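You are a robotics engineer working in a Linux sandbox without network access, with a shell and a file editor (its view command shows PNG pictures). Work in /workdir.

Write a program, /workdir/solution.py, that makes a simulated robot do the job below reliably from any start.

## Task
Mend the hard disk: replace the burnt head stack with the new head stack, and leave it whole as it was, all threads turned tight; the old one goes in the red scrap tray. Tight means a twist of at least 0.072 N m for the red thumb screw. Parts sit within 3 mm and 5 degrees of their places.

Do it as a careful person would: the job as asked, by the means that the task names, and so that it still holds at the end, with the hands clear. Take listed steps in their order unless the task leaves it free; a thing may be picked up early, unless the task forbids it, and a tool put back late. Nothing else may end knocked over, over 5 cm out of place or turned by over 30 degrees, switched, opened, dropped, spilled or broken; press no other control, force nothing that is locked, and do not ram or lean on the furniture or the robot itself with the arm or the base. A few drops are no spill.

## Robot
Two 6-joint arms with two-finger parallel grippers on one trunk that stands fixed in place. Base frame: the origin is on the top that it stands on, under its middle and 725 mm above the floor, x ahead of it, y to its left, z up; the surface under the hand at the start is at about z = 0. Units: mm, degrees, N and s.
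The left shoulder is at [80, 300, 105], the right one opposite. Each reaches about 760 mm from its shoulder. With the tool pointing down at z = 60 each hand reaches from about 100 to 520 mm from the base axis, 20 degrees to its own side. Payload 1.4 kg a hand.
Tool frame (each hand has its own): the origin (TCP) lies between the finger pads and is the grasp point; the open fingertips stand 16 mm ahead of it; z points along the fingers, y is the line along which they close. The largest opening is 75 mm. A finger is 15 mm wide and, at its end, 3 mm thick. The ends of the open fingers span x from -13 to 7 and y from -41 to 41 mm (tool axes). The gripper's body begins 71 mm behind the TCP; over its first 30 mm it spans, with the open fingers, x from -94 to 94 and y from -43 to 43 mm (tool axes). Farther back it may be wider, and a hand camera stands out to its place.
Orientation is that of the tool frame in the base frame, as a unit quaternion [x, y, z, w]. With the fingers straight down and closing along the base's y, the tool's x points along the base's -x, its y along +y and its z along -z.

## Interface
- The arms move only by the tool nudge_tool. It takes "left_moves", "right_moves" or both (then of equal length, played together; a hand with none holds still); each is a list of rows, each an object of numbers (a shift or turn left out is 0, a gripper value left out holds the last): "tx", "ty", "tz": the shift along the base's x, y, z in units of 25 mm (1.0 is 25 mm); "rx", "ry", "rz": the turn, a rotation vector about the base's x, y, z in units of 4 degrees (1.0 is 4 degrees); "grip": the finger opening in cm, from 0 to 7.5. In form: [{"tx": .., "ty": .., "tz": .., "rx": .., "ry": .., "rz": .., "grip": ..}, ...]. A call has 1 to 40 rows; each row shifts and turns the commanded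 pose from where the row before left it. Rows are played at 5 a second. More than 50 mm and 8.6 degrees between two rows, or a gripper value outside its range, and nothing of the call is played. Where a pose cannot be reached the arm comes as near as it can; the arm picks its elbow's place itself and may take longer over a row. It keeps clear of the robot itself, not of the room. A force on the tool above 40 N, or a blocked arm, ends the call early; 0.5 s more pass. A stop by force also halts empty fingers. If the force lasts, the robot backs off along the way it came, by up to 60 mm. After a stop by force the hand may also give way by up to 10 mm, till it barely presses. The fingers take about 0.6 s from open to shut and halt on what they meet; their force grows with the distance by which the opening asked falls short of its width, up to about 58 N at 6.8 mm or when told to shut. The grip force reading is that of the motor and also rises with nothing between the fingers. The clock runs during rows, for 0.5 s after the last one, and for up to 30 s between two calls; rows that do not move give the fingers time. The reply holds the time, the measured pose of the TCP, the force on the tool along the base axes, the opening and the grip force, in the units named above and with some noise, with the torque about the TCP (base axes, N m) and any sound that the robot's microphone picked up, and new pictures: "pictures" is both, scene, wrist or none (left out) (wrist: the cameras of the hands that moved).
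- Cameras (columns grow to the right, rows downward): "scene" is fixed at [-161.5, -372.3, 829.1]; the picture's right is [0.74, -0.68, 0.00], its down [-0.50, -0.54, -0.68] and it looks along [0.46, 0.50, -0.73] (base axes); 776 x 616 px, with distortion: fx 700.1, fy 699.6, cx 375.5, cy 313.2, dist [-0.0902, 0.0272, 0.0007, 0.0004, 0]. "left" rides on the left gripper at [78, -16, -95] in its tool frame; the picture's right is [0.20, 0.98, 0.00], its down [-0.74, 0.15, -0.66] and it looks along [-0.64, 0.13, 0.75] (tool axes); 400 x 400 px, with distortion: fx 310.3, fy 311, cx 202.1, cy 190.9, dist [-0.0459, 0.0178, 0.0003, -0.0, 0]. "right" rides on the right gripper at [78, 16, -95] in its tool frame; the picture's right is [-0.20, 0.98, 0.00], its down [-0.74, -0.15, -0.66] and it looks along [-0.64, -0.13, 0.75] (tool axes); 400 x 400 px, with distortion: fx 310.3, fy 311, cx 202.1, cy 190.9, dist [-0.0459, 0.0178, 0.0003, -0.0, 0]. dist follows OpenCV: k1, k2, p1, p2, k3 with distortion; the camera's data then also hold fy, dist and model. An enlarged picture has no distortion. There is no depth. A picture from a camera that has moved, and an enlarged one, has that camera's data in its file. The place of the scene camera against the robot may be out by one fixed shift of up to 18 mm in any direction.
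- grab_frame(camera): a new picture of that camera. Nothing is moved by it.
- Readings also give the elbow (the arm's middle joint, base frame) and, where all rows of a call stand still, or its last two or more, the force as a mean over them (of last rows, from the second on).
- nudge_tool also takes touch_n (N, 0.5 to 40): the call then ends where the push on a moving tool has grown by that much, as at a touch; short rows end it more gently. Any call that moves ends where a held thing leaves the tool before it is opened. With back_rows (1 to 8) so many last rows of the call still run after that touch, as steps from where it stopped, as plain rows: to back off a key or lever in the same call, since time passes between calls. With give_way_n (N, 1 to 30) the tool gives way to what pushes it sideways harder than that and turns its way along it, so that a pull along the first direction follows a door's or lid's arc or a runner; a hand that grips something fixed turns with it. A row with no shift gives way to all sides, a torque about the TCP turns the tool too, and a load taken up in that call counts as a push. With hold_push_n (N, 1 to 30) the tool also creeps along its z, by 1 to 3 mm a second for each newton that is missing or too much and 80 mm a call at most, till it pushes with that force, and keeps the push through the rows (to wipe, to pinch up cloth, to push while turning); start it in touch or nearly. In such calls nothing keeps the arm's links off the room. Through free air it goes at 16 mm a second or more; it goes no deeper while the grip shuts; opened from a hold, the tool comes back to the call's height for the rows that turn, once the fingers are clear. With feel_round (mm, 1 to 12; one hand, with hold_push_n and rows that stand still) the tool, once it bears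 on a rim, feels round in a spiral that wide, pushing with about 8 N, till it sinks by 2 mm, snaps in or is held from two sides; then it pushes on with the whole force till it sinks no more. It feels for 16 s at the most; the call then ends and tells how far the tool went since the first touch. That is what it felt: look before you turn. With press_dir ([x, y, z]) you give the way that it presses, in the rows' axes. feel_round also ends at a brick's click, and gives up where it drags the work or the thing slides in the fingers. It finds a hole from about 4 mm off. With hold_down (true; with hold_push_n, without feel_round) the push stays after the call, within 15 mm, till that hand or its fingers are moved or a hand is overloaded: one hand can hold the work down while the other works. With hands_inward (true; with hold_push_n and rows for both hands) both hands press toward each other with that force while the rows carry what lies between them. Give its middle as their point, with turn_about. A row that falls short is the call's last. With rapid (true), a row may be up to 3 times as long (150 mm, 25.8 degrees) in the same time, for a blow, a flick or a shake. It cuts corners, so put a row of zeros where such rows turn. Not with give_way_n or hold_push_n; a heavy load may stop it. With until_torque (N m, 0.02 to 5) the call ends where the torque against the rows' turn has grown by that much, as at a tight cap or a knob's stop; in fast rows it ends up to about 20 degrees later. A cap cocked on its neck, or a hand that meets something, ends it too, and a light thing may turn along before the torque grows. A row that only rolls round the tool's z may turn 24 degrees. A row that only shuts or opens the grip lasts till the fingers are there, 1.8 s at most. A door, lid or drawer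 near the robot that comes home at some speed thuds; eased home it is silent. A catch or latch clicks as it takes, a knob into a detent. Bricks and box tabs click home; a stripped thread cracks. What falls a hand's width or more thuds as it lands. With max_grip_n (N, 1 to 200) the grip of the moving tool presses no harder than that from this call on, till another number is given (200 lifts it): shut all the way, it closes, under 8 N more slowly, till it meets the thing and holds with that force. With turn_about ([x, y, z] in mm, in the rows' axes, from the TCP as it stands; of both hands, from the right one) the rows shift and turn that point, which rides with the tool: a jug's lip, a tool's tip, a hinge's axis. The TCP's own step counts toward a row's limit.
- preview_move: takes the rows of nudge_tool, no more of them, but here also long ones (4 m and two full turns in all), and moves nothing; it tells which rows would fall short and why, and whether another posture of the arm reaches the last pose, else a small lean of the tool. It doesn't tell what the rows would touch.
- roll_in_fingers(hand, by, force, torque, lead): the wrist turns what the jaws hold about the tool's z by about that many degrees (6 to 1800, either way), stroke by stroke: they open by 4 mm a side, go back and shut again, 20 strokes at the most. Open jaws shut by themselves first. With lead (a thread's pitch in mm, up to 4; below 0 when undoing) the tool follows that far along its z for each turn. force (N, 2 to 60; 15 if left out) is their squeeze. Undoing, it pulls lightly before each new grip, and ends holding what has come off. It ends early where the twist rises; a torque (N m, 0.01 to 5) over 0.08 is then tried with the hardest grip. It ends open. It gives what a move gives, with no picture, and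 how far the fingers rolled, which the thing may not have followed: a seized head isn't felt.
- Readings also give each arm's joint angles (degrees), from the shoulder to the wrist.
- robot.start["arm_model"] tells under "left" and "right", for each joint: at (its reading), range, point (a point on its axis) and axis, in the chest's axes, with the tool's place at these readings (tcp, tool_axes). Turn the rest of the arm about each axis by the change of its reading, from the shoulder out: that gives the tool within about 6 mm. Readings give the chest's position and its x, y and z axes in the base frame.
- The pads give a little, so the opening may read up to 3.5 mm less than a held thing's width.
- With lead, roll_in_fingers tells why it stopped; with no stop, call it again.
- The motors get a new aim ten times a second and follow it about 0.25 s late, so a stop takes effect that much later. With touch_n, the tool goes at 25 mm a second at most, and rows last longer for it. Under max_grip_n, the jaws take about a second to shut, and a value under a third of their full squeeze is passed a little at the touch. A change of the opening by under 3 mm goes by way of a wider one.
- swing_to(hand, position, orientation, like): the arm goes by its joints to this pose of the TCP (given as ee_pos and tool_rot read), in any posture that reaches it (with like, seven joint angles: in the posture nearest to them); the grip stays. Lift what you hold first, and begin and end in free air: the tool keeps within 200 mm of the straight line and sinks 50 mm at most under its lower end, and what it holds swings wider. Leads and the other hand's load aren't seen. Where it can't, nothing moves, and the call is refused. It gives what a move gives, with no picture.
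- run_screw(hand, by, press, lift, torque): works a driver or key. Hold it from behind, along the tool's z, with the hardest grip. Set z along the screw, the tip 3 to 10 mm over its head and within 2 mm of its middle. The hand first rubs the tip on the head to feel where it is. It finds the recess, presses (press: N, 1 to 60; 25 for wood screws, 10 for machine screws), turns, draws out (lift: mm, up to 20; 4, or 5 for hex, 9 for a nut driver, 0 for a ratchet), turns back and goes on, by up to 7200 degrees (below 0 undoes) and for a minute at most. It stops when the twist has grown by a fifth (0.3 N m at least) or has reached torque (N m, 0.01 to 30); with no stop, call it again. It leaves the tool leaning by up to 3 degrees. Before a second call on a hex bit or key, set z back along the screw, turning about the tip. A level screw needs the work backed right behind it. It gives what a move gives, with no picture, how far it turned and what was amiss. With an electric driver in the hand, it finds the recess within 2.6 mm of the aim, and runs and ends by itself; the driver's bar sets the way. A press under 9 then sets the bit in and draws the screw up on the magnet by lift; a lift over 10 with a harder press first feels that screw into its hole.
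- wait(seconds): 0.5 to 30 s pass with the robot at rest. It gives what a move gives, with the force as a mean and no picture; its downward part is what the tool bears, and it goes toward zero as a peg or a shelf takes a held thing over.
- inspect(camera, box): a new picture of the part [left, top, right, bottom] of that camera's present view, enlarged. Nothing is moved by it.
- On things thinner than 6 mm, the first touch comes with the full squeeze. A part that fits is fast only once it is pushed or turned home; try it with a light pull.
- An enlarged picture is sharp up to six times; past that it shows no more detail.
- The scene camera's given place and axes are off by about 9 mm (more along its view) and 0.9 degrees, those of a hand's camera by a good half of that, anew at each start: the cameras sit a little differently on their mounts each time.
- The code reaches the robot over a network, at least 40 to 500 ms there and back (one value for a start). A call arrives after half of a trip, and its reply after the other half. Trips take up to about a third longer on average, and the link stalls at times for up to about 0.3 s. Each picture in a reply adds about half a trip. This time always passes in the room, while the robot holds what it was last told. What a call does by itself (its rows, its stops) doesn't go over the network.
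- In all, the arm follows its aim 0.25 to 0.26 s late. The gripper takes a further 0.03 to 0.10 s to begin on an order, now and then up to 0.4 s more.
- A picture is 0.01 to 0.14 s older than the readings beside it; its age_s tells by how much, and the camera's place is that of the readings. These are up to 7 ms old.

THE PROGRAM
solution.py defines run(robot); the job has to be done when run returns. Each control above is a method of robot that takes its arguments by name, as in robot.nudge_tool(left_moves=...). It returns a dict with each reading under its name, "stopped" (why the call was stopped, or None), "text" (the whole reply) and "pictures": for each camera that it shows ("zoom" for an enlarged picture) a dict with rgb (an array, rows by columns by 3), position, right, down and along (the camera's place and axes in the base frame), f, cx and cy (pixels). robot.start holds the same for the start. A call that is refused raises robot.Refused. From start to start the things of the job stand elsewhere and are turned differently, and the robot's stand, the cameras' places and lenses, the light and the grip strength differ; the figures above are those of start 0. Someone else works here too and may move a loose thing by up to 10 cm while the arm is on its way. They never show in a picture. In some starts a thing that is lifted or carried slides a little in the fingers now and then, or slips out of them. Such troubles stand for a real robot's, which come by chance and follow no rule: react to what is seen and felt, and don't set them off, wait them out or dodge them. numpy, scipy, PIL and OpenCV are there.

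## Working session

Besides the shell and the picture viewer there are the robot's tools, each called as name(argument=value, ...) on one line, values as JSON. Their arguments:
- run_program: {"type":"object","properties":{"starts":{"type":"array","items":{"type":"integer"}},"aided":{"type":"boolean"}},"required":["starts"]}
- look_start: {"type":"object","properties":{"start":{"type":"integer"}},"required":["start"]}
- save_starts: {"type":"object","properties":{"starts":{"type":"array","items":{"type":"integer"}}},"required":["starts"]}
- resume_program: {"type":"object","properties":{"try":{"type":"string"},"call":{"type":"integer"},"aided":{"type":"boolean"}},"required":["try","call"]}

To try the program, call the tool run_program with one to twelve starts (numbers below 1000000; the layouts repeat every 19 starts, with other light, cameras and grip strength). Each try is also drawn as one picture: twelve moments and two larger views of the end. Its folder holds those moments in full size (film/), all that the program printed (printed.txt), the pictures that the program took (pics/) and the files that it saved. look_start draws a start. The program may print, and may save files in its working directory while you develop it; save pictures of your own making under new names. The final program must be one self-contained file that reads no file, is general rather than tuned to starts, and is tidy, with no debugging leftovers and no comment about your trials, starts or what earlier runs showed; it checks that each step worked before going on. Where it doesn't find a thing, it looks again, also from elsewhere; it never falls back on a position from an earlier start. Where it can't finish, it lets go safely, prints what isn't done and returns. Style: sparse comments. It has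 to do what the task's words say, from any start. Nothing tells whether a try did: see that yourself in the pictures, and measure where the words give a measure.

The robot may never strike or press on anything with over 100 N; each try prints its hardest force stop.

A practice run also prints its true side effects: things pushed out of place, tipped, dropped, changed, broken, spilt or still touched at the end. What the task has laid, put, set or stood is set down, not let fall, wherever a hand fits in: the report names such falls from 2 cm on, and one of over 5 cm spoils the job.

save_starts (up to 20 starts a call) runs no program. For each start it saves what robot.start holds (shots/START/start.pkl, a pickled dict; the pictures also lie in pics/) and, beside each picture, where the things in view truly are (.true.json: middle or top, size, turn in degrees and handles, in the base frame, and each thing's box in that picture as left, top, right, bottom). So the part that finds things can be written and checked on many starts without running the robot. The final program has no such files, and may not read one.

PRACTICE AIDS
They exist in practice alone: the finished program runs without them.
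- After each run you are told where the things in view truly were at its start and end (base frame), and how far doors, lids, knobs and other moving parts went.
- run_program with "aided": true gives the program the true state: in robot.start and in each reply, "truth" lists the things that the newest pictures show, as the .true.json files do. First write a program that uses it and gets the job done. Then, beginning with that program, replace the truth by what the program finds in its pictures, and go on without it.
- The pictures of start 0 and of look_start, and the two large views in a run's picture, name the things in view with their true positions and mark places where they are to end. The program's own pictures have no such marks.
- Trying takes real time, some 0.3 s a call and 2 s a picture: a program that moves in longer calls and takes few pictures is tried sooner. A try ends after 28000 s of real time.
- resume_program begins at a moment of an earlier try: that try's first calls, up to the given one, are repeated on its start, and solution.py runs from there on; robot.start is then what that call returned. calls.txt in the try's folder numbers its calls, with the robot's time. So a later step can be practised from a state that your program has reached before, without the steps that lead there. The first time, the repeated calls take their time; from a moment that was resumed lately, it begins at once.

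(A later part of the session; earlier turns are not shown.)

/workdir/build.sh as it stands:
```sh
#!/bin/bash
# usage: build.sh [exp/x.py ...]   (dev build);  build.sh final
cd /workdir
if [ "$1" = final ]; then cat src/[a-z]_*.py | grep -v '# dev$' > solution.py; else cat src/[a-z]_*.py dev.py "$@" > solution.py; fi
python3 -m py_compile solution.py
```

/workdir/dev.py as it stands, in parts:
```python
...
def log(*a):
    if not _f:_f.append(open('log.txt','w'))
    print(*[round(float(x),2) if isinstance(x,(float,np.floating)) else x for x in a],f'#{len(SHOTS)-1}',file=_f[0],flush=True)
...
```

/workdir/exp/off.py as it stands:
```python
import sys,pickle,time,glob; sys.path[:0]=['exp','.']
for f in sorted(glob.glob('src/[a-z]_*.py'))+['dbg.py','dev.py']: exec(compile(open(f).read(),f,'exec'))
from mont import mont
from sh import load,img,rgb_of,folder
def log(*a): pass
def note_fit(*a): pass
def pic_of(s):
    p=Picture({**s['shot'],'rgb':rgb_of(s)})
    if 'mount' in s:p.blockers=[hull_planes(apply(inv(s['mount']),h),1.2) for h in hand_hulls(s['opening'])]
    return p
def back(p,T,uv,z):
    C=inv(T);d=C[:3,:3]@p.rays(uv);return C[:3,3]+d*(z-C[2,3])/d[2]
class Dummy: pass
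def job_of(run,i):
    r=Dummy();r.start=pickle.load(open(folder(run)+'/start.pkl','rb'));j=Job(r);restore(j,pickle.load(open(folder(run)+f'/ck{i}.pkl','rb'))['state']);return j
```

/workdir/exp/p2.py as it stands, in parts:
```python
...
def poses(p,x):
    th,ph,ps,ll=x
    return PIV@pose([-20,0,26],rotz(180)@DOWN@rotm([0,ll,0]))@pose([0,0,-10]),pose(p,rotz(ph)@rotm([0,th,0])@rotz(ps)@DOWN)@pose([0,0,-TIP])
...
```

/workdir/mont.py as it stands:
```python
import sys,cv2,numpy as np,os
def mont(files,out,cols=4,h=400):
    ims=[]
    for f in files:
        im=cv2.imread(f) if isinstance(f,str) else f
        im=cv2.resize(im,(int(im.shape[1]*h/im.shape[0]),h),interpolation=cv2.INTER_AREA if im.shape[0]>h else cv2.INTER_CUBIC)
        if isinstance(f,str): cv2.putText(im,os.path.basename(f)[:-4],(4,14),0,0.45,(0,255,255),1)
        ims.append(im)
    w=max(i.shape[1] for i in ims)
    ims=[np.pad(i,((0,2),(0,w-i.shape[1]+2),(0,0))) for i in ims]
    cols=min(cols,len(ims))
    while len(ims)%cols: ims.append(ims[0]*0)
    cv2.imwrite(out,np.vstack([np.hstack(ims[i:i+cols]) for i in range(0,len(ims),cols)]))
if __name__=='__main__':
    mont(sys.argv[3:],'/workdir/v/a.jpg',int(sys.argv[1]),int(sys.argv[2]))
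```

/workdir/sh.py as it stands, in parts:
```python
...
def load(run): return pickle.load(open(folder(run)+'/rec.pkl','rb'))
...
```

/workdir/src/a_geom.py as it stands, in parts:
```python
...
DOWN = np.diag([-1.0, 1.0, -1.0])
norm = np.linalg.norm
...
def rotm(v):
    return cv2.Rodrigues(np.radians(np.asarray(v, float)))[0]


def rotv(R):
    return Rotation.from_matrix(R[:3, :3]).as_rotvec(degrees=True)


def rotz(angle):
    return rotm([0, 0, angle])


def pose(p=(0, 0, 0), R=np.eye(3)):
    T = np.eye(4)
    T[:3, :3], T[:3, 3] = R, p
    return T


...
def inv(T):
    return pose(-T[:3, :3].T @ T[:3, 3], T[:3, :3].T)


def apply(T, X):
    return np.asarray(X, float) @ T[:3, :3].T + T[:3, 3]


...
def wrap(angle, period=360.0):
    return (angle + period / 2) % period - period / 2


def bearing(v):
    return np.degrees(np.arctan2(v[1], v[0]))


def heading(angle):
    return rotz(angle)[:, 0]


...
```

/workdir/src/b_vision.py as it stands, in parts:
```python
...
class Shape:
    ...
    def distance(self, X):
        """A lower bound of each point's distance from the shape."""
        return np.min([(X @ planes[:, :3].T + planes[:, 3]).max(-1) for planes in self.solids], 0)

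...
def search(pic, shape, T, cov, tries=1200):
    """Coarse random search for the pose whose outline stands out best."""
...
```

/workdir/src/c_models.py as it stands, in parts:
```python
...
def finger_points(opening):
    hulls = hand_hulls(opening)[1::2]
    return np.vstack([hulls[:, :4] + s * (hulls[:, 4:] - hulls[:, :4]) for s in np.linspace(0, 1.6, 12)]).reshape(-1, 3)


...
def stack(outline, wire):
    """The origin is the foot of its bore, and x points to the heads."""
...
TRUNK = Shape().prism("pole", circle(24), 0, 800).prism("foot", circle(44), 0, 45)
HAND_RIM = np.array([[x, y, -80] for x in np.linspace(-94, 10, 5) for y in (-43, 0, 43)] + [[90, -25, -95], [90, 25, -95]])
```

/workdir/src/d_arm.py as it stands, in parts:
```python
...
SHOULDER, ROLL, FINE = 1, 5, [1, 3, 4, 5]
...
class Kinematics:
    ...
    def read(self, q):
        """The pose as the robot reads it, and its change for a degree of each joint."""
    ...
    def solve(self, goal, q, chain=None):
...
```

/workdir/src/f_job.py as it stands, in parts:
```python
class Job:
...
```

View /workdir/v/a.jpg

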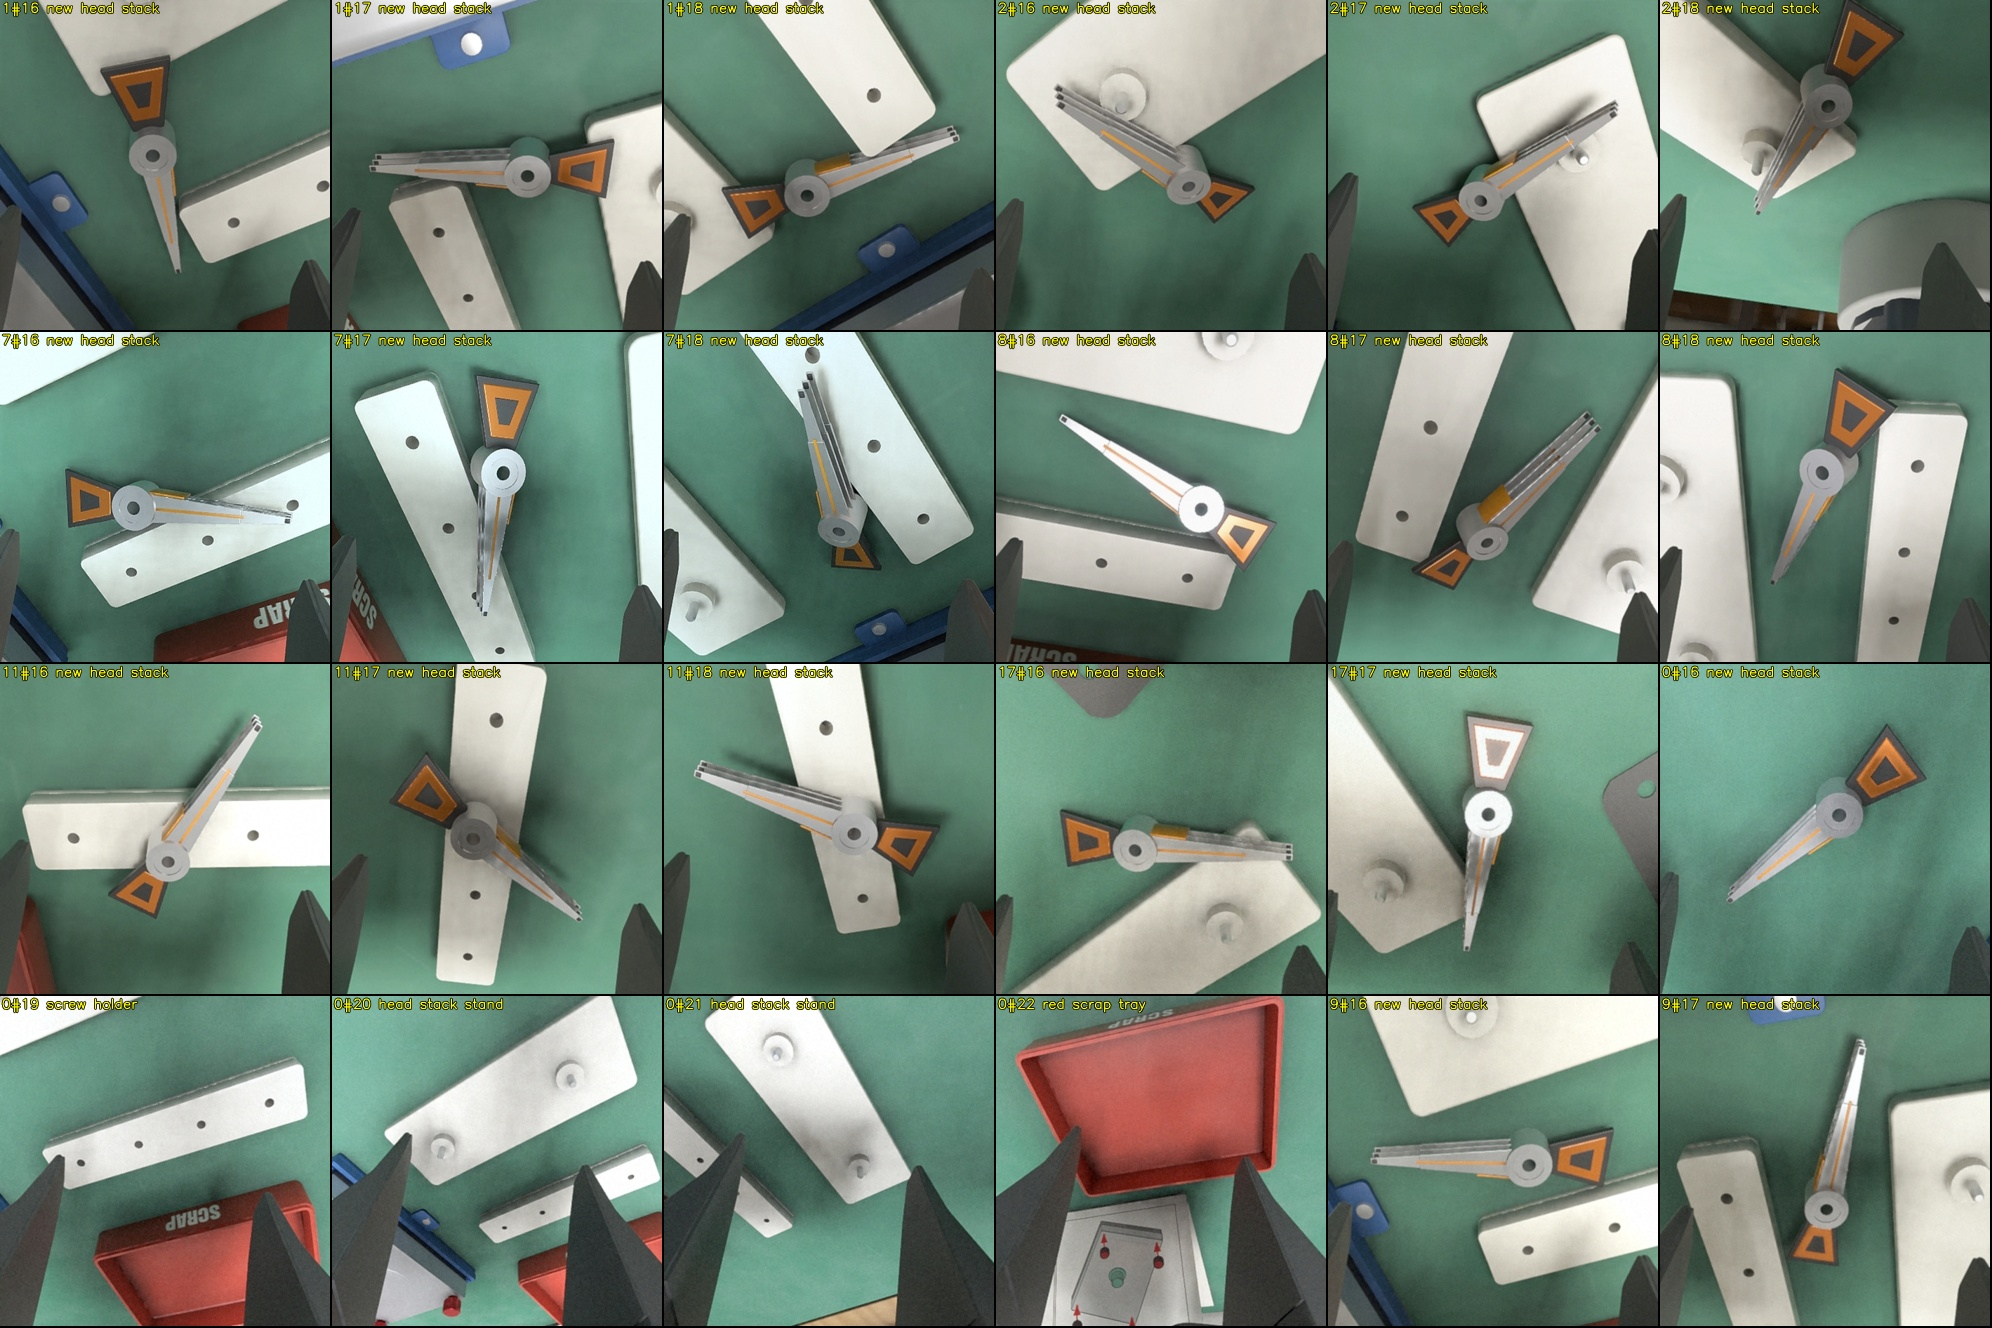

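```bash
cd /workdir && cat > exp/g2.py <<'EOF'
import re
def rows_of(poses): return [dict(zip(("tx","ty","tz","rx","ry","rz"),np.r_[(q[:3,3]-p[:3,3])/25,rotv(q@inv(p))/4].tolist())) for p,q in zip(poses,poses[1:])]
def main(job):
    robot=job.left.robot;rng=np.random.default_rng(int(abs(job.left.q).sum()*100));out=[]
    for n in range(260):
        a=job.left if n%4 else job.right;k=a.kin;s=np.sign(a.foot[1])
        z=rng.uniform(15,95);roll=rng.uniform(-120,120);lean=rng.choice([0,0,0,-12,12,-24,24]);side=rng.uniform(-8,8);R=DOWN@rotm([side,lean,0])
        def at(r,b): return pose([*(a.foot+r*heading(b))[:2],z],rotz(b+roll)@R)
        if n%3: r=rng.uniform(190,460);P=[at(r,-s*b) for b in np.r_[10,np.linspace(62,112,39)]];kind='pole'
        else: b=-s*rng.uniform(-10,75);P=[at(r,b) for r in np.r_[300,np.linspace(250,60,39)]];kind='foot'
        t=robot.preview_move(**{a.side+'_moves':rows_of([k.home]+P)})['text']
        m=re.search(r'hand would fall short: rows? (\d+)[^(]*\(row \d+: ([^;]*)',t)
        if n<12:log(t[:300])
        out.append(dict(side=a.side,kind=kind,P=P,row=int(m[1]) if m else None,why=m[2] if m else '',t=t[:400]))
    pickle.dump(out,open('prev.pkl','wb'))
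EOF
./build.sh exp/g2.py
```

```text
(no output)
```

run_program(starts=[0,6], aided=true)

```text
start 0: the program ran to its end; ended at 26 s after 260 calls; force stops 0; side effects: none; picture: runs/022_start0/film.png
truly, at the start (base frame, mm): new head stack middle [102.0, 44.0, 7.0], turned 82.0 degrees; hard disk cover middle [260.0, 0.0, 32.0], turned -90.0 degrees; red thumb screw middle [194.0, 44.0, 34.0], turned -90.0 degrees; red thumb screw middle [326.0, 43.0, 34.0], turned -90.0 degrees; red thumb screw middle [194.0, -43.0, 34.0], turned -90.0 degrees; red thumb screw middle [326.0, -44.0, 34.0], turned -90.0 degrees; red scrap tray top [395.0, 160.0, 4.0], turned -90.0 degrees; slim laptop drive middle [415.0, -350.0, 23.0], turned -90.0 degrees; red scrap tray middle [395.0, 160.0, 12.0], turned -90.0 degrees; yellow shock pad middle [410.0, -445.0, 3.0], turned -96.0 degrees; orange sealing frame middle [252.0, -355.0, 7.0], turned -88.0 degrees; screw holder middle [290.0, 165.0, 6.0], turned -90.0 degrees; head stack stand middle [208.0, 165.0, 12.0], turned -90.0 degrees; rugged case shell middle [260.0, -520.0, 23.0], turned -90.0 degrees; portable drive leaflet middle [584.0, -520.0, 133.0], turned -90.0 degrees; hard disk leaflet middle [573.0, -45.0, 133.0], turned -89.0 degrees
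truly, at the end (base frame, mm): new head stack middle [102.0, 44.0, 7.0], turned 82.0 degrees; hard disk cover middle [260.0, 0.0, 32.0], turned -90.0 degrees; red thumb screw middle [194.0, 44.0, 34.0], turned -90.0 degrees; red thumb screw middle [326.0, 43.0, 34.0], turned -90.0 degrees; red thumb screw middle [194.0, -43.0, 34.0], turned -90.0 degrees; red thumb screw middle [326.0, -44.0, 34.0], turned -90.0 degrees; red scrap tray top [395.0, 160.0, 4.0], turned -90.0 degrees; slim laptop drive middle [415.0, -350.0, 23.0], turned -90.0 degrees; red scrap tray middle [395.0, 160.0, 12.0], turned -90.0 degrees; yellow shock pad middle [410.0, -445.0, 3.0], turned -96.0 degrees; orange sealing frame middle [252.0, -355.0, 7.0], turned -88.0 degrees; screw holder middle [290.0, 165.0, 6.0], turned -90.0 degrees; head stack stand middle [208.0, 165.0, 12.0], turned -90.0 degrees; rugged case shell middle [260.0, -520.0, 23.0], turned -90.0 degrees; portable drive leaflet middle [584.0, -520.0, 133.0], turned -90.0 degrees; hard disk leaflet middle [573.0, -45.0, 133.0], turned -89.0 degrees

start 6: the program ran to its end; ended at 16 s after 260 calls; force stops 0; side effects: none; picture: runs/022_start6/film.png
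truly, at the start (base frame, mm): new head stack middle [290.0, -95.0, 7.0], turned 11.0 degrees; hard disk cover middle [210.0, 0.0, 32.0], turned -90.0 degrees; red thumb screw middle [144.0, 44.0, 34.0], turned -90.0 degrees; red thumb screw middle [276.0, 43.0, 34.0], turned -90.0 degrees; red thumb screw middle [144.0, -43.0, 34.0], turned -90.0 degrees; red thumb screw middle [276.0, -44.0, 34.0], turned -90.0 degrees; red scrap tray top [345.0, 160.0, 4.0], turned -90.0 degrees; slim laptop drive middle [365.0, -350.0, 23.0], turned -90.0 degrees; red scrap tray middle [345.0, 160.0, 12.0], turned -90.0 degrees; screw holder middle [240.0, 165.0, 6.0], turned -90.0 degrees; orange sealing frame middle [202.0, -355.0, 7.0], turned -88.0 degrees; portable drive leaflet middle [534.0, -520.0, 133.0], turned -90.0 degrees; hard disk leaflet middle [517.0, 25.0, 133.0], turned -90.0 degrees; head stack stand middle [158.0, 165.0, 12.0], turned -90.0 degrees; rugged case shell middle [210.0, -520.0, 23.0], turned -90.0 degrees; hard disk body middle [210.0, 0.0, 17.0], turned -90.0 degrees
truly, at the end (base frame, mm): new head stack middle [290.0, -95.0, 7.0], turned 11.0 degrees; hard disk cover middle [210.0, 0.0, 32.0], turned -90.0 degrees; red thumb screw middle [144.0, 44.0, 34.0], turned -90.0 degrees; red thumb screw middle [276.0, 43.0, 34.0], turned -90.0 degrees; red thumb screw middle [144.0, -43.0, 34.0], turned -90.0 degrees; red thumb screw middle [276.0, -44.0, 34.0], turned -90.0 degrees; red scrap tray top [345.0, 160.0, 4.0], turned -90.0 degrees; slim laptop drive middle [365.0, -350.0, 23.0], turned -90.0 degrees; red scrap tray middle [345.0, 160.0, 12.0], turned -90.0 degrees; screw holder middle [240.0, 165.0, 6.0], turned -90.0 degrees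; orange sealing frame middle [202.0, -355.0, 7.0], turned -88.0 degrees; portable drive leaflet middle [534.0, -520.0, 133.0], turned -90.0 degrees; hard disk leaflet middle [517.0, 25.0, 133.0], turned -90.0 degrees; head stack stand middle [158.0, 165.0, 12.0], turned -90.0 degrees; rugged case shell middle [210.0, -520.0, 23.0], turned -90.0 degrees; hard disk body middle [210.0, 0.0, 17.0], turned -90.0 degrees
```

```bash
cd /workdir && head -4 runs/022_start0/log.txt; cat > exp/g2a.py <<'EOF'
exec(open('exp/off.py').read())
import collections
r=Dummy();r.start=pickle.load(open('runs/022_start0/start.pkl','rb'));j=Job(r)
O=sum([pickle.load(open(f'runs/022_start{n}/prev.pkl','rb')) for n in (0,6)],[])
print(collections.Counter((o['kind'],o['why'][:30]) for o in O))
def sol(a,T):
    turn=np.sign(a.kin.axes[[0,ROLL],2]);out=bearing(T[:3,3]-a.foot);roll=wrap(bearing(-T[:3,0])-out)
    return a.kin.solve(T,np.array([turn[0]*out,20,95,65,90,turn[1]*roll]),a.kin.read)
L=[]
for o in O:
    if 'body' in o['why'] and o['row']>2:
        a=getattr(j,o['side']);T=o['P'][o['row']-2];q=sol(a,T);q1=sol(a,o['P'][o['row']-1])
        if q is None or q1 is None:continue
        L.append((o['side'],o['kind'],q,q1,T))
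pickle.dump(L,open('exp/bound.pkl','wb'))
for kind in('pole','foot'):
    S=sorted([l for l in L if l[1]==kind and l[0]=='left'],key=lambda l:l[2][5])
    for s,_,q,q1,T in S[::max(1,len(S)//28)]:
        print(kind,q.round(),T[:3,3].round(),round(norm((T[:3,3]-j.left.foot)[:2])),round(TRUNK.distance(apply(T,np.vstack([HAND_RIM,finger_points(75)]))).min(),1))
print(j.left.kin.points,j.left.kin.low,j.left.kin.high)
EOF
python3 exp/g2a.py
```

```text
right hand would fall short: row 37, 38, 39, 40 (row 37: the arm would meet the robot's body; short by 4.0 mm and 0.0 degrees; no clear posture reaches the last pose from here) #-1
every row is in reach #-1
left hand would fall short: row 21, 22, 23, 24, 25, 26, 27, 28, 29, 30, 31, 32, 33, 34, 35, 36, 37, 38, 39, 40 (row 21: the arm would meet the robot's body; short by 5.0 mm and 1.0 degrees; no clear posture reaches the last pose from here) #-1
left hand would fall short: row 30, 31, 32, 33, 34, 35, 36, 37, 38, 39, 40 (row 30: the arm would meet the robot's body; short by 8.0 mm and 0.0 degrees; no clear posture reaches the last pose from here) #-1
Counter({('pole', "the arm would meet the robot's"): 296, ('foot', "the arm would meet the robot's"): 166, ('pole', 'joint 4 at its end (1 is at th'): 26, ('pole', ''): 15, ('pole', 'the arm would meet the other a'): 6, ('foot', 'joint 6 at its end (1 is at th'): 6, ('pole', 'joint 6 at its end (1 is at th'): 3, ('foot', 'joint 4 at its end (1 is at th'): 2})
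pole [  87.   -3.  120.   56.   88. -110.] [109.   7.  71.] 298 -13.3
pole [  94.   17.  108.   52.  114. -101.] [145. -55.  58.] 365 17.2
pole [ 89.  20. 107.  55. 102. -97.] [142. -41.  26.] 350 16.1
pole [ 92.   8. 124.  40. 114. -92.] [158. -11.  38.] 326 15.8
pole [ 92.  -3. 118.  71.  89. -79.] [92. 79. 78.] 223 -8.5
pole [ 89.  26.  87.  73.  88. -75.] [102. -48.  63.] 351 17.1
pole [ 87.   6. 110.  66.  76. -69.] [74. 34. 69.] 266 -10.5
pole [ 85.  26.  98.  65.  98. -57.] [149.  -6.  29.] 318 32.1
pole [ 89.  11. 107.  66. 102. -53.] [132.  28.  76.] 281 -6.8
pole [ 92.  24.  86.  80.  97. -42.] [97. -8. 91.] 310 7.6
pole [ 88.  25.  93.  71.  98. -36.] [118.  -1.  55.] 306 17.9
pole [ 86.   7. 112.  57.  96. -27.] [118.  32.  58.] 274 20.0
pole [ 89. -10. 121.  59.  84. -24.] [61. 73. 89.] 227 -1.5
pole [ 88.  10. 105.  44.  77. -16.] [ 46. -60.  80.] 360 2.6
pole [ 94.  34.  85.  60.  97. -12.] [ 62. -76.  18.] 376 15.6
pole [95. 27. 92. 48. 91. -4.] [ 36. -90.  27.] 391 8.4
pole [ 87.   3. 114.  63.  88.   3.] [67. 66. 73.] 234 6.7
pole [85. 25. 97. 59. 97. 11.] [ 99. -21.  24.] 324 13.5
pole [87. 33. 76. 83. 89. 18.] [ 62. -23.  75.] 323 6.7
pole [ 88.  21.  93.  59. 102.  28.] [ 87. -54.  65.] 355 -3.1
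pole [ 88.  32.  83.  47. 107.  33.] [ 104. -143.   41.] 445 32.9
pole [ 76.   1. 129.  48.  86.  38.] [77. 69. 20.] 232 14.3
pole [ 77.  18. 102.  56.  87.  53.] [ 93. -36.  46.] 337 -8.1
pole [ 98.  18. 107.  36. 106.  56.] [ 17. -92.  29.] 395 8.7
pole [105.  25.  88.  57.  98.  59.] [-55. -81.  60.] 398 11.4
pole [ 75.   9. 111.  54. 101.  66.] [132.  -0.  48.] 309 -0.0
pole [86. 24. 90. 67. 90. 77.] [ 46. -63.  64.] 363 7.5
pole [ 81.   8. 112.  52. 101.  82.] [100. -25.  55.] 328 -12.4
pole [ 73.  25. 104.  52.  66.  87.] [ 62. -66.  26.] 366 7.0
pole [ 78.   2. 113.  62.  90.  90.] [75.  8. 80.] 292 3.2
pole [87. 29. 92. 58. 78. 97.] [   7. -101.   33.] 405 11.6
pole [ 81.   3. 122.  51.  91. 109.] [69. -1. 39.] 301 6.6
foot [ -12.  -15.  143.   69.   72. -119.] [189. 312.  16.] 130 261.7
foot [ 12. -26. 141.  71.  91. -99.] [199. 317.  53.] 140 231.5
foot [ 59. -40. 140.  74.  91. -85.] [161. 218.  82.] 130 127.6
foot [ 19. -42. 140.  72.  80. -76.] [186. 270.  85.] 130 191.9
foot [ 65. -39. 142.  67.  81. -70.] [130. 184.  71.] 135 122.0
foot [ 18. -29. 133.  80.  88. -64.] [170. 299.  95.] 110 206.1
foot [ 83. -23. 136.  79.  97. -57.] [126. 212.  82.] 110 90.8
foot [  4. -26. 136.  74.  86. -48.] [169. 314.  74.] 110 249.8
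foot [ 55. -37. 145.  60.  85. -41.] [147. 203.  52.] 130 117.1
foot [ 23. -27. 142.  57.  81. -34.] [193. 242.  48.] 145 207.8
foot [ 45. -15. 140.  57.  87. -29.] [167. 210.  29.] 140 147.3
foot [ 19.  -9. 135.  77.  98. -27.] [154. 314.  68.] 95 239.8
foot [ 57. -30. 134.  77.  88. -21.] [120. 227.  93.] 95 130.0
foot [ 49. -15. 133.  75.  88. -18.] [130. 229.  72.] 100 138.2
foot [ 62. -17. 131.  77.  96. -10.] [129. 220.  86.] 105 110.4
foot [ 76. -19. 139.  47.  90.  -7.] [110. 122.  37.] 185 59.6
foot [ 21.   3. 133.  69.  86.  -2.] [158. 251.  35.] 110 210.1
foot [ 79. -28. 142.  42.  96.   5.] [113. 107.  56.] 200 54.4
foot [ 23.  -6. 140.  70.  84.  10.] [119. 246.  41.] 80 185.4
foot [ 78. -26. 136.  72.  97.  17.] [ 90. 199.  76.] 105 101.2
foot [-10. -33. 144.  68.  85.  19.] [154. 288.  56.] 95 198.1
foot [  7. -30. 147.  66.  96.  23.] [139. 292.  37.] 80 197.2
foot [  2. -43. 142.  67.  91.  34.] [172. 275.  75.] 115 176.2
foot [ -2. -26. 140.  69.  94.  40.] [164. 287.  56.] 105 191.4
foot [ 11. -24. 142.  66.  94.  43.] [163. 262.  47.] 110 168.8
foot [ 40. -26. 146.  60.  90.  48.] [127. 201.  30.] 120 125.2
foot [-17. -29. 145.  61.  88.  58.] [195. 295.  41.] 135 215.0
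foot [ 12. -27. 150.  58.  77.  66.] [158. 200.  32.] 140 142.6
foot [ 52. -32. 148.  59. 114.  78.] [166. 209.  31.] 140 104.2
foot [ -2. -34. 147.  64.  78.  88.] [197. 227.  58.] 155 181.5
foot [ 34. -27. 147.  66. 113. 103.] [180. 251.  28.] 130 141.8
[[ 59.9 300.   64.2]
 [ 79.9 299.8 105.1]
 [192.  298.5 344.2]
 [444.1 295.7 352.2]
 [482.7 295.3 277.8]
 [442.8 295.2 242.9]] [-148.  -88.    2.  -88.    2. -118.] [173. 118. 175.  88. 178. 118.]
```

```bash
cd /workdir && cat > exp/g2b.py <<'EOF'
exec(open('exp/off.py').read())
from scipy.optimize import least_squares
r=Dummy();r.start=pickle.load(open('runs/022_start0/start.pkl','rb'));j=Job(r)
L=pickle.load(open('exp/bound.pkl','rb'))
def frames(k,q):
    T=np.eye(4);out=[]
    for p,a,t in zip(k.points,k.axes,q-k.q0):
        R=rotm(a*t);T=T@pose(p-R@p,R);out.append(T@pose(p))
    return out+[T@k.home]
F=np.array([frames(getattr(j,l[0]).kin,(l[2]+l[3])/2) for l in L]);sg=np.array([1 if l[0]=='left' else -1 for l in L]);foot=np.array([getattr(j,l[0]).foot for l in L])
# spheres: frame, xyz, r
S0=[(2,[0,0,0],40),(2,[80,0,30],30),(2,[160,0,20],30),(3,[0,0,0],40),(4,[0,0,0],35),(4,[30,0,0],35),(6,[0,0,-120],35),(6,[78,-16,-95],15),(6,[-75,25,-85],22),(6,[-75,-25,-85],22),(6,[0,25,-85],22),(6,[0,-25,-85],22),(6,[0,40,5],8),(6,[0,-40,5],8),(6,[-60,55,-65],15),(6,[-60,-55,-65],15),(6,[0,55,-65],15),(6,[0,-55,-65],15)]
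fr=[s[0] for s in S0];x0=np.r_[np.array([[*s[1],s[2]] for s in S0],float).ravel(),24,44,45,50,130]
def dist(x):
    S=x[:-5].reshape(-1,4);R1,R2,z2,R3,z3=x[-5:];loc=np.tile(S[:,:3],(len(F),1,1));loc[:,7,1]*=sg
    P=np.einsum('nsij,nsj->nsi',F[:,fr,:3,:3],loc)+F[:,fr,:3,3];rho=norm(P[...,:2],axis=2);rf=norm((P-foot[:,None])[...,:2],axis=2)
    cyl=lambda a,b:np.hypot(a.clip(0),b.clip(0))+np.maximum(a,b).clip(None,0)
    return np.stack([rho-R1,cyl(rho-R2,P[...,2]-z2),np.where(np.array(fr)==6,cyl(rf-R3,P[...,2]-z3),99)],-1)-S[:,3][None,:,None]
f=lambda x:np.r_[dist(x).min((1,2))/2.5,(x-x0)/10]
x=least_squares(f,x0,loss='soft_l1').x;d=dist(x);m=d.min((1,2));print(np.percentile(m,[0,2,10,50,90,98,100]),x[-5:])
who=d.reshape(len(F),-1).argmin(1)
for i,s in enumerate(x[:-5].reshape(-1,4)):print(fr[i],s.round(),[(who==3*i+k).sum().item() for k in range(3)])
for i in np.argsort(-abs(m))[:8]:print(m[i].round(),L[i][0],L[i][2].round(),L[i][4][:3,3].round(),divmod(who[i],3))
EOF
python3 exp/g2b.py
```

```text
Traceback (most recent call last):
  File "/workdir/exp/g2b.py", line 20, in <module>
    x=least_squares(f,x0,loss='soft_l1').x;d=dist(x);m=d.min((1,2));print(np.percentile(m,[0,2,10,50,90,98,100]),x[-5:])
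      ~~~~~~~~~~~~~^^^^^^^^^^^^^^^^^^^^^
  File "/workdir/exp/g2b.py", line 19, in <lambda>
    f=lambda x:np.r_[dist(x).min((1,2))/2.5,(x-x0)/10]
                     ~~~~^^^
  File "/workdir/exp/g2b.py", line 16, in dist
    P=np.einsum('nsij,nsj->nsi',F[:,fr,:3,:3],loc)+F[:,fr,:3,3];rho=norm(P[...,:2],axis=2);rf=norm((P-foot[:,None])[...,:2],axis=2)
      ~~~~~~~~~~~~~~~~~~~~~~~~~~~~~~~~~~~~~~~~~~~~^~~~~~~~~~~~~
ValueError: operands could not be broadcast together with shapes (460,18,3) (18,460,3) 
```

```bash
cd /workdir && sed -i 's/+F\[:,fr,:3,3\]/+F[:,fr][...,:3,3]/' exp/g2b.py && python3 exp/g2b.py
```

```text
[-0.52  0.    0.    0.    0.    0.    0.  ] [-58.38  44.    45.    44.08 129.85]
2 [ 0.  0.  0. 40.] [0, 0, 0]
2 [55. -3. 29. 99.] [2, 0, 454]
2 [160.  -0.  20.  30.] [0, 0, 0]
3 [-0.  0. -0. 40.] [0, 0, 0]
4 [ 0. -0. -0. 35.] [0, 0, 0]
4 [30. -0. -0. 35.] [0, 0, 0]
6 [   0.    0. -120.   35.] [0, 0, 0]
6 [ 78. -17. -95.  14.] [0, 0, 1]
6 [-75.  25. -85.  22.] [0, 0, 0]
6 [-75. -25. -85.  22.] [0, 0, 0]
6 [  0.  25. -85.  22.] [0, 0, 0]
6 [ -0. -25. -85.  22.] [0, 0, 0]
6 [-2. 39.  4.  6.] [0, 0, 1]
6 [ -1. -39.   5.   7.] [0, 0, 1]
6 [-60.  55. -65.  15.] [0, 0, 0]
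6 [-60. -55. -65.  15.] [0, 0, 0]
6 [ -0.  55. -65.  15.] [0, 0, 1]
6 [ -0. -55. -65.  15.] [0, 0, 0]
-1.0 left [102.  45.  65.  78.  99. -32.] [ 27. -89.  35.] (np.int64(1), np.int64(0))
-0.0 left [-23.  -8. 145.  65.  81.  17.] [134. 291.  26.] (np.int64(12), np.int64(2))
-0.0 left [104.  47.  65.  77. 100. -22.] [  9. -85.  25.] (np.int64(1), np.int64(0))
-0.0 left [  7. -30. 147.  66.  96.  23.] [139. 292.  37.] (np.int64(7), np.int64(2))
-0.0 right [ 14. -10. 144.  68.  80.  18.] [ 115. -242.   36.] (np.int64(13), np.int64(2))
-0.0 left [ 76. -54. 145.  70. 105.  39.] [100. 209.  77.] (np.int64(16), np.int64(2))
0.0 left [ 91.  29.  91.  75. 109. -46.] [141.  -4.  58.] (np.int64(1), np.int64(2))
0.0 left [ 95.  -4. 118.  60.  94. -56.] [85. 48. 83.] (np.int64(1), np.int64(2))
```

```bash
cd /workdir && sed -i 's/,99)\],-1)/,1e4)],-1)/; s/R1,R2,z2,R3,z3=x\[-5:\];/R1,R2,z2,R3,z3=x[-5:];R1=24;/' exp/g2b.py && python3 exp/g2b.py
```

```text
[-21.76 -15.39  -7.06   0.     8.77  19.72  30.98] [ 24.    59.03  82.53  73.31 148.5 ]
2 [ 0.  0.  0. 40.] [0, 0, 0]
2 [-31. -17.   9. 105.] [19, 0, 0]
2 [143.   1.  17.   4.] [21, 0, 0]
3 [ 1. 10. -1. 16.] [2, 0, 0]
4 [-30.  16.  -1.  17.] [2, 0, 0]
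4 [20. 17. -1.  7.] [3, 0, 0]
6 [  -8.    3. -121.    4.] [1, 0, 0]
6 [ 88. -17. -76.  -3.] [41, 13, 47]
6 [ -99.   36. -105.   -4.] [12, 2, 0]
6 [-65.  -8. -89.   9.] [8, 1, 0]
6 [ -3.  22. -84.   9.] [1, 0, 1]
6 [-12. -27. -84.  12.] [0, 0, 1]
6 [-4. 38. -8.  4.] [0, 40, 16]
6 [ -6. -25. -32.  18.] [3, 44, 25]
6 [-76.  57. -49.   1.] [14, 14, 10]
6 [-78. -53. -65.   6.] [22, 21, 9]
6 [  0.  62. -69.  -3.] [1, 0, 28]
6 [ -5. -65. -68.  -5.] [9, 2, 27]
31.0 right [ 64. -26. 147.  54. 102.  95.] [ 127. -144.   22.] (np.int64(17), np.int64(2))
29.0 left [74. 42. 75. 65. 66. 89.] [  73. -147.   34.] (np.int64(1), np.int64(0))
28.0 right [ 58. -15. 139.  61.  92.  73.] [ 109. -153.   31.] (np.int64(17), np.int64(2))
26.0 left [ 86. -17. 137.  66. 102. -39.] [129. 178.  61.] (np.int64(17), np.int64(2))
25.0 left [ 58. -24. 146.  51.  87.  63.] [103. 141.  27.] (np.int64(16), np.int64(2))
22.0 right [88. 30. 81. 54. 90. 30.] [ 53. 125.  56.] (np.int64(7), np.int64(0))
-22.0 left [102.  31.  74.  76.  83.  -9.] [-28. -51.  83.] (np.int64(2), np.int64(0))
21.0 right [  7. -26. 143.  40.  84.  -4.] [ 261. -259.   49.] (np.int64(7), np.int64(2))
```

```bash
cd /workdir && cat > exp/g2c.py <<'EOF'
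exec(open('exp/g2b.py').read().split('# spheres')[0])
Q=np.array([l[2] for l in L]);T=F[:,6]
def pts(X): return np.einsum('nij,kj->nki',T[:,:3,:3],np.array(X,float))+T[:,None,:3,3]
cam=np.where(sg[:,None,None]>0,pts([[80,-16,-95]]),pts([[80,16,-95]]))
G=dict(cam=cam,body=pts([[x,y,z] for x in np.linspace(-94,10,6) for y in(-43,0,43) for z in(-72,-100)]),fing=pts(finger_points(75)[:64]),motor=pts([[-44,0,z] for z in(-120,-160,-200)]),
 wrist=F[:,3:6,:3,3],fore=np.stack([F[:,2,:3,3]*(1-s)+s*F[:,3,:3,3] for s in np.linspace(0,1,11)],1))
up=np.stack([F[:,1,:3,3]*(1-s)+s*F[:,2,:3,3] for s in np.linspace(0,1,21)],1)
D={}
for k,P in G.items():
    rho=norm(P[...,:2],axis=2);D[k+'-pole']=rho.min(1)
    if k in('cam','body','fing'):
        D[k+'-pfoot']=np.hypot((rho-44).clip(0),(P[...,2]-60).clip(0)).min(1)
        D[k+'-base']=np.hypot(norm((P-foot[:,None])[...,:2],axis=2),(P[...,2]-100).clip(0)).min(1)
        D[k+'-upper']=norm(P[:,:,None]-up[:,None],axis=3).min((1,2))
names=list(D);M=np.array([D[k] for k in names]).T
for k in names:print(k,np.sort(D[k])[[0,2,5,10,20,40,80]].round())
r=np.sort(M,0)[4]
for it in range(5):
    E=M-r;w=E.argmin(1)
print(np.percentile(E.min(1),[2,10,50,75,90,98,100]))
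for i in np.argsort(-E.min(1))[:25]:print(E[i].min().round(),names[w[i]],L[i][0],Q[i].round(),T[i,:3,3].round(),cam[i,0].round())
EOF
python3 exp/g2c.py
```

```text
cam-pole [ 5. 12. 13. 15. 20. 28. 56.]
cam-pfoot [12. 16. 33. 40. 59. 72. 91.]
cam-base [ 63.  69.  73.  75.  82.  88. 113.]
cam-upper [44. 45. 48. 53. 58. 63. 92.]
body-pole [ 3.  4.  6.  9. 15. 23. 34.]
body-pfoot [ 2.  6. 19. 25. 31. 38. 50.]
body-base [54. 58. 64. 68. 74. 84. 89.]
body-upper [34. 37. 46. 49. 55. 64. 70.]
fing-pole [28. 28. 31. 32. 34. 44. 52.]
fing-pfoot [ 0.  0.  0.  1.  4.  7. 11.]
fing-base [39. 44. 55. 63. 66. 70. 83.]
fing-upper [44. 46. 47. 48. 51. 62. 83.]
motor-pole [25. 37. 43. 49. 55. 70. 85.]
wrist-pole [29. 30. 36. 46. 52. 61. 78.]
fore-pole [ 8.  9. 13. 20. 26. 37. 58.]
[-8.44 -0.25  9.79 17.33 25.12 46.92 80.06]
80.0 fore-pole left [83. 48. 57. 78. 92. 53.] [  78. -131.   39.] [  -2. -109.  132.]
80.0 body-pfoot left [80. 49. 59. 79. 90. 89.] [  88. -141.   23.] [  13. -180.  116.]
74.0 fing-pfoot left [74. 42. 75. 65. 66. 89.] [  68. -147.   34.] [  39. -174.  153.]
64.0 fore-pole left [ 86.  43.  62.  73.  78. -67.] [  88. -143.   46.] [172. -91. 122.]
60.0 fore-pole left [ 87.  46.  65.  79.  97. -53.] [130. -90.  27.] [171. -48. 138.]
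56.0 cam-pfoot left [81. 49. 60. 72. 96.  9.] [ 135. -117.   15.] [ 86. -48. 108.]
54.0 body-upper right [ 58. -15. 139.  61.  92.  73.] [ 108. -155.   31.] [  38. -108.  124.]
50.0 body-upper right [ 64. -26. 147.  54. 102.  95.] [ 126. -146.   22.] [ 46. -90. 100.]
48.0 fore-pole left [ 89.  47.  60.  79. 114. 113.] [  89. -157.   32.] [ -11. -209.   87.]
47.0 body-upper left [ 76. -12. 143.  58.  99. -64.] [155. 187.  22.] [195. 231. 133.]
46.0 body-pfoot left [ 88.  46.  67.  79. 112. -75.] [ 171. -101.   40.] [203. -89. 160.]
44.0 body-upper left [ 58. -24. 146.  51.  87.  63.] [103. 143.  27.] [ 24. 132. 123.]
42.0 body-upper right [ 60. -21. 141.  65. 102.  86.] [ 124. -173.   37.] [  46. -109.  111.]
39.0 fore-pole right [ 91.  50.  46.  86.  90. -79.] [ 89. 155.  70.] [166. 129. 166.]
39.0 cam-pfoot right [85. 43. 69. 72. 95. 44.] [ 76. 100.  18.] [ -1.  67. 111.]
37.0 body-upper left [ 86. -17. 137.  66. 102. -39.] [127. 180.  61.] [141. 243. 169.]
36.0 body-pfoot left [ 79.   6. 119.  58.  86. -32.] [113.  70.  37.] [135. 147. 133.]
35.0 body-pfoot right [ 79.   2. 123.  56.  86. -17.] [ 99. -85.  36.] [  99. -166.  132.]
34.0 body-upper right [ 47. -28. 142.  64.  89.  67.] [ 121. -171.   55.] [  50. -134.  150.]
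33.0 body-upper left [ 80. -35. 145.  58.  81. -71.] [102. 153.  50.] [175. 224. 123.]
32.0 body-pole left [  91.   30.   85.   68.   91. -110.] [  95. -100.   40.] [ 173. -120.  136.]
32.0 cam-pole right [88. 30. 81. 54. 90. 30.] [ 48. 125.  56.] [ -7.  43. 134.]
31.0 body-pole left [ 86.  22.  97.  72.  98. -55.] [133.   9.  60.] [174.  52. 170.]
31.0 body-pfoot left [ 87.  -7. 131.  58.  90. -97.] [115.  82.  37.] [196.  87. 132.]
30.0 body-pfoot right [ 81.  19. 105.  50.  79. -69.] [122.  43.  19.] [199. -20.  95.]
```

```bash
cd /workdir && cat > exp/g2d.py <<'EOF'
exec(open('exp/off.py').read())
O=sum([pickle.load(open(f'runs/022_start{n}/prev.pkl','rb')) for n in (0,6)],[])
for name,X in (('tips',np.array([[0,y,z] for y in(-39,39) for z in(15,0,-15,-30)])),('body',np.array([[x,y,-80] for x in np.linspace(-80,0,4) for y in(-40,0,40)])),('cam',np.array([[78,-16,-95]]))):
    P=np.vstack([apply(T,X*[1,s,1])*[1,s,1] for o in O for s in [1 if o['side']=='left' else -1] for T in o['P'][:(o['row'] or 41)-1]])
    print(name,'y:',np.arange(-200,330,25))
    for z in range(0,200,20):
        print(f'{z:4d}   ',''.join(f"{P[m,0].min():5.0f}" if (m:=(abs(P[:,1]-y)<12.5)&(abs(P[:,2]-z-10)<10)).any() else '     ' for y in range(-200,330,25)))
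EOF
python3 exp/g2d.py | grep -v '^ *[0-9]* *$'
```

```text
tips y: [-200 -175 -150 -125 -100  -75  -50  -25    0   25   50   75  100  125  150  175  200  225  250  275  300  325]
   0            22  -93 -104  -47  -69  -78   46   57   52   33  -24   40   75    0  100  103  114  120  123  126  104
  20      109  -24  -82 -105  -39  -60  -76   49   57   49   31  -24   12   49    0   61   97  112  122  104  129  108
  40      101  -13 -107 -117  -86  -95  -96   25   58   34    9  -34  -47   -5  -23   57   86  111  115  116  121  109
  60      -22 -105 -126 -119 -115  -96  -90  -74   39   31  -29  -46  -48  -31  -20   54   50   82   99  122  130  118
  80      -22 -104 -125 -119 -102  -96  -78  -75   40   32  -23  -45  -47  -49  -19   54   52   82  101  123  124  129
 100      -11  -92 -124 -119 -102  -97  -65  -75   38   33  -19  -43   -5  -26  -14   52   53   83  100  127  130  138
 120           -59   -8  -96   47    5   79   28   42   66  -16  -42   83   75    2   59   55   83  109  215  134  138
body y: [-200 -175 -150 -125 -100  -75  -50  -25    0   25   50   75  100  125  150  175  200  225  250  275  300  325]
  40                          157  119  152  224  161   58  154  135  128  322  266  239  255       446  433          
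  60            86  161   75  133  104   72   61   53   64   52   66   27  118  115  194  167  158  213  197  215  221
  80       52  -23  -66  -86  -70  -39  -73   25   49   39   34  -25   13  -12   -0   81  111  112  115  144  150  156
 100      -39  -73  -99 -109  -92  -86  -59   32   32   27   13   -7    6   18   46   43   38   90   98  125  133  145
 120      -64  -75  -96  -84 -100  -79  -67  -34   28   14  -20  -28  -61  -39  -15  -20   62   99  122  138  143  131
 140      -66 -100 -119 -116 -124 -103  -73  -81   16   11  -12  -34  -41  -48  -52  -48   51   74   97  128  132  118
 160      -94 -103 -122 -123 -108 -101  -78  -75   14    2  -18  -69  -74  -74  -64  -74   54   84   82  109  130  139
 180      -76  -87  -98 -108 -130  -18  -10   28   19   -8  -53  -59  -75  -84  -64  -45  161  145  130  139  276  243
cam y: [-200 -175 -150 -125 -100  -75  -50  -25    0   25   50   75  100  125  150  175  200  225  250  275  300  325]
  60                                      1        47   57  206   50   39   25   14   10  338            358       305
  80       -3                       19  -41  -72   44   72   60   13   48   34   25   11    9    2  174  144  136  128
 100            20  -76 -135 -138 -164  -32  -25   29   82  -11  -20  -71  -92 -109 -112   28   26  132  138  154  121
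 120           -67 -120 -106 -162 -171  -92 -130   13   15   -8   38   31   11   23  -26  -52  -60    1  136  135  131
 140           -22  -95 -144 -162  -34  -26  -42   14    1    0  -62  -91  -40   62   54   48   41   37  135  127  137
 160           -74 -136 -185 -183 -151 -168 -124    3   -4  -19  -25   -2  -51  -79   47   40   33   23   13  124  176
 180                  6  -92 -130   15   -9   -7   -2  -25  -12  -69  -79  -94  -85   69   75   59   73   88   92  125
```

```bash
cd /workdir && cat > exp/g2e.py <<'EOF'
exec(open('exp/g2b.py').read().split('# spheres')[0])
T=F[:,6];Q=np.array([l[2] for l in L])
def pts(X): return np.einsum('nij,kj->nki',T[:,:3,:3],np.array(X,float))+T[:,None,:3,3]
cyl=lambda a,b:np.hypot(a.clip(0),b.clip(0))+np.maximum(a,b).clip(None,0)
fore=np.stack([F[:,2,:3,3]*(1-s)+s*F[:,3,:3,3] for s in np.linspace(0,1,11)],1)
names='camx camy camz camr bx0 bx1 by bz0 bz1 fr forer wr mr R2 z2 basex basey basez baser'.split()
x0=np.array([80,16,-95,15,-94,10,43,-72,-100,3,30,35,30,44,60,45,45,130,20.])
def dist(x):
    g=dict(zip(names,x));cam=np.where(sg[:,None,None]>0,pts([[g['camx'],-g['camy'],g['camz']]]),pts([[g['camx'],g['camy'],g['camz']]]))
    G=[(cam,g['camr']),(pts([[x,y,z] for x in np.linspace(g['bx0'],g['bx1'],6) for y in np.linspace(-1,1,5)*g['by'] for z in(g['bz0'],g['bz1'])]),0),(pts(finger_points(75)[:64]),g['fr']),(fore,g['forer']),(F[:,3:6,:3,3],g['wr']),(pts([[-44,0,z] for z in(-120,-160,-200)]),g['mr'])];out=[]
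    for P,r in G:
        rho=norm(P[...,:2],axis=2);d=np.stack([abs(P[...,0]-60)-g['basex'],abs(abs(P[...,1])-300)-g['basey'],P[...,2]-g['basez']],-1)
        out+=[(rho-24).min(1)-r,cyl(rho-g['R2'],P[...,2]-g['z2']).min(1)-r,(norm(d.clip(0),axis=-1)+d.max(-1).clip(None,0)-g['baser']).min(1)-r]
    return np.array(out).T
x=least_squares(lambda x:np.r_[dist(x).min(1)/3,(x-x0)/15],x0,loss='soft_l1').x;d=dist(x);m=d.min(1);print(dict(zip(names,x.round().tolist())),np.percentile(m,[0,2,10,50,90,98,100]),np.bincount(d.argmin(1),minlength=18).reshape(-1,3).tolist())
for i in np.argsort(-abs(m))[:14]:print(m[i].round(),L[i][0],L[i][1],Q[i].round(),T[i,:3,3].round(),divmod(int(d[i].argmin()),3))
EOF
python3 exp/g2e.py
```

```text
{'camx': 88.0, 'camy': 19.0, 'camz': -74.0, 'camr': -4.0, 'bx0': -78.0, 'bx1': -0.0, 'by': 54.0, 'bz0': -51.0, 'bz1': -70.0, 'fr': -11.0, 'forer': -1.0, 'wr': 6.0, 'mr': 2.0, 'R2': 61.0, 'z2': 77.0, 'basex': -37.0, 'basey': -14.0, 'basez': 80.0, 'baser': 115.0} [-26.07 -14.67  -9.27  -0.1    8.97  17.53  32.88] [[43, 12, 49], [68, 61, 101], [0, 71, 26], [27, 0, 0], [1, 0, 0], [1, 0, 0]]
33.0 left pole [ 88.  46.  67.  79. 112. -75.] [ 171. -101.   40.] (1, 2)
28.0 left pole [74. 42. 75. 65. 66. 89.] [  68. -147.   34.] (1, 2)
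27.0 left pole [ 87.  46.  65.  79.  97. -53.] [130. -90.  27.] (1, 2)
-26.0 left foot [-23.  -8. 145.  65.  81.  17.] [132. 291.  26.] (2, 2)
-25.0 left foot [  7. -30. 147.  66.  96.  23.] [137. 292.  37.] (0, 2)
-24.0 right foot [ 14. -10. 144.  68.  80.  18.] [ 113. -244.   36.] (2, 2)
22.0 right foot [ 64. -26. 147.  54. 102.  95.] [ 126. -146.   22.] (1, 2)
21.0 right foot [  7. -26. 143.  40.  84.  -4.] [ 258. -260.   49.] (0, 2)
-21.0 left foot [-40.  -9. 145.  65.  77.  19.] [142. 304.  29.] (2, 2)
19.0 right foot [ 58. -15. 139.  61.  92.  73.] [ 108. -155.   31.] (1, 2)
19.0 left foot [  5. -27. 141.  42.  85. -10.] [261. 275.  57.] (0, 2)
19.0 left pole [80. 49. 59. 79. 90. 89.] [  88. -141.   23.] (1, 2)
19.0 left pole [ 81.   8. 112.  52. 101.  82.] [ 96. -26.  55.] (0, 0)
18.0 left foot [ 58. -24. 146.  51.  87.  63.] [103. 143.  27.] (1, 2)
```

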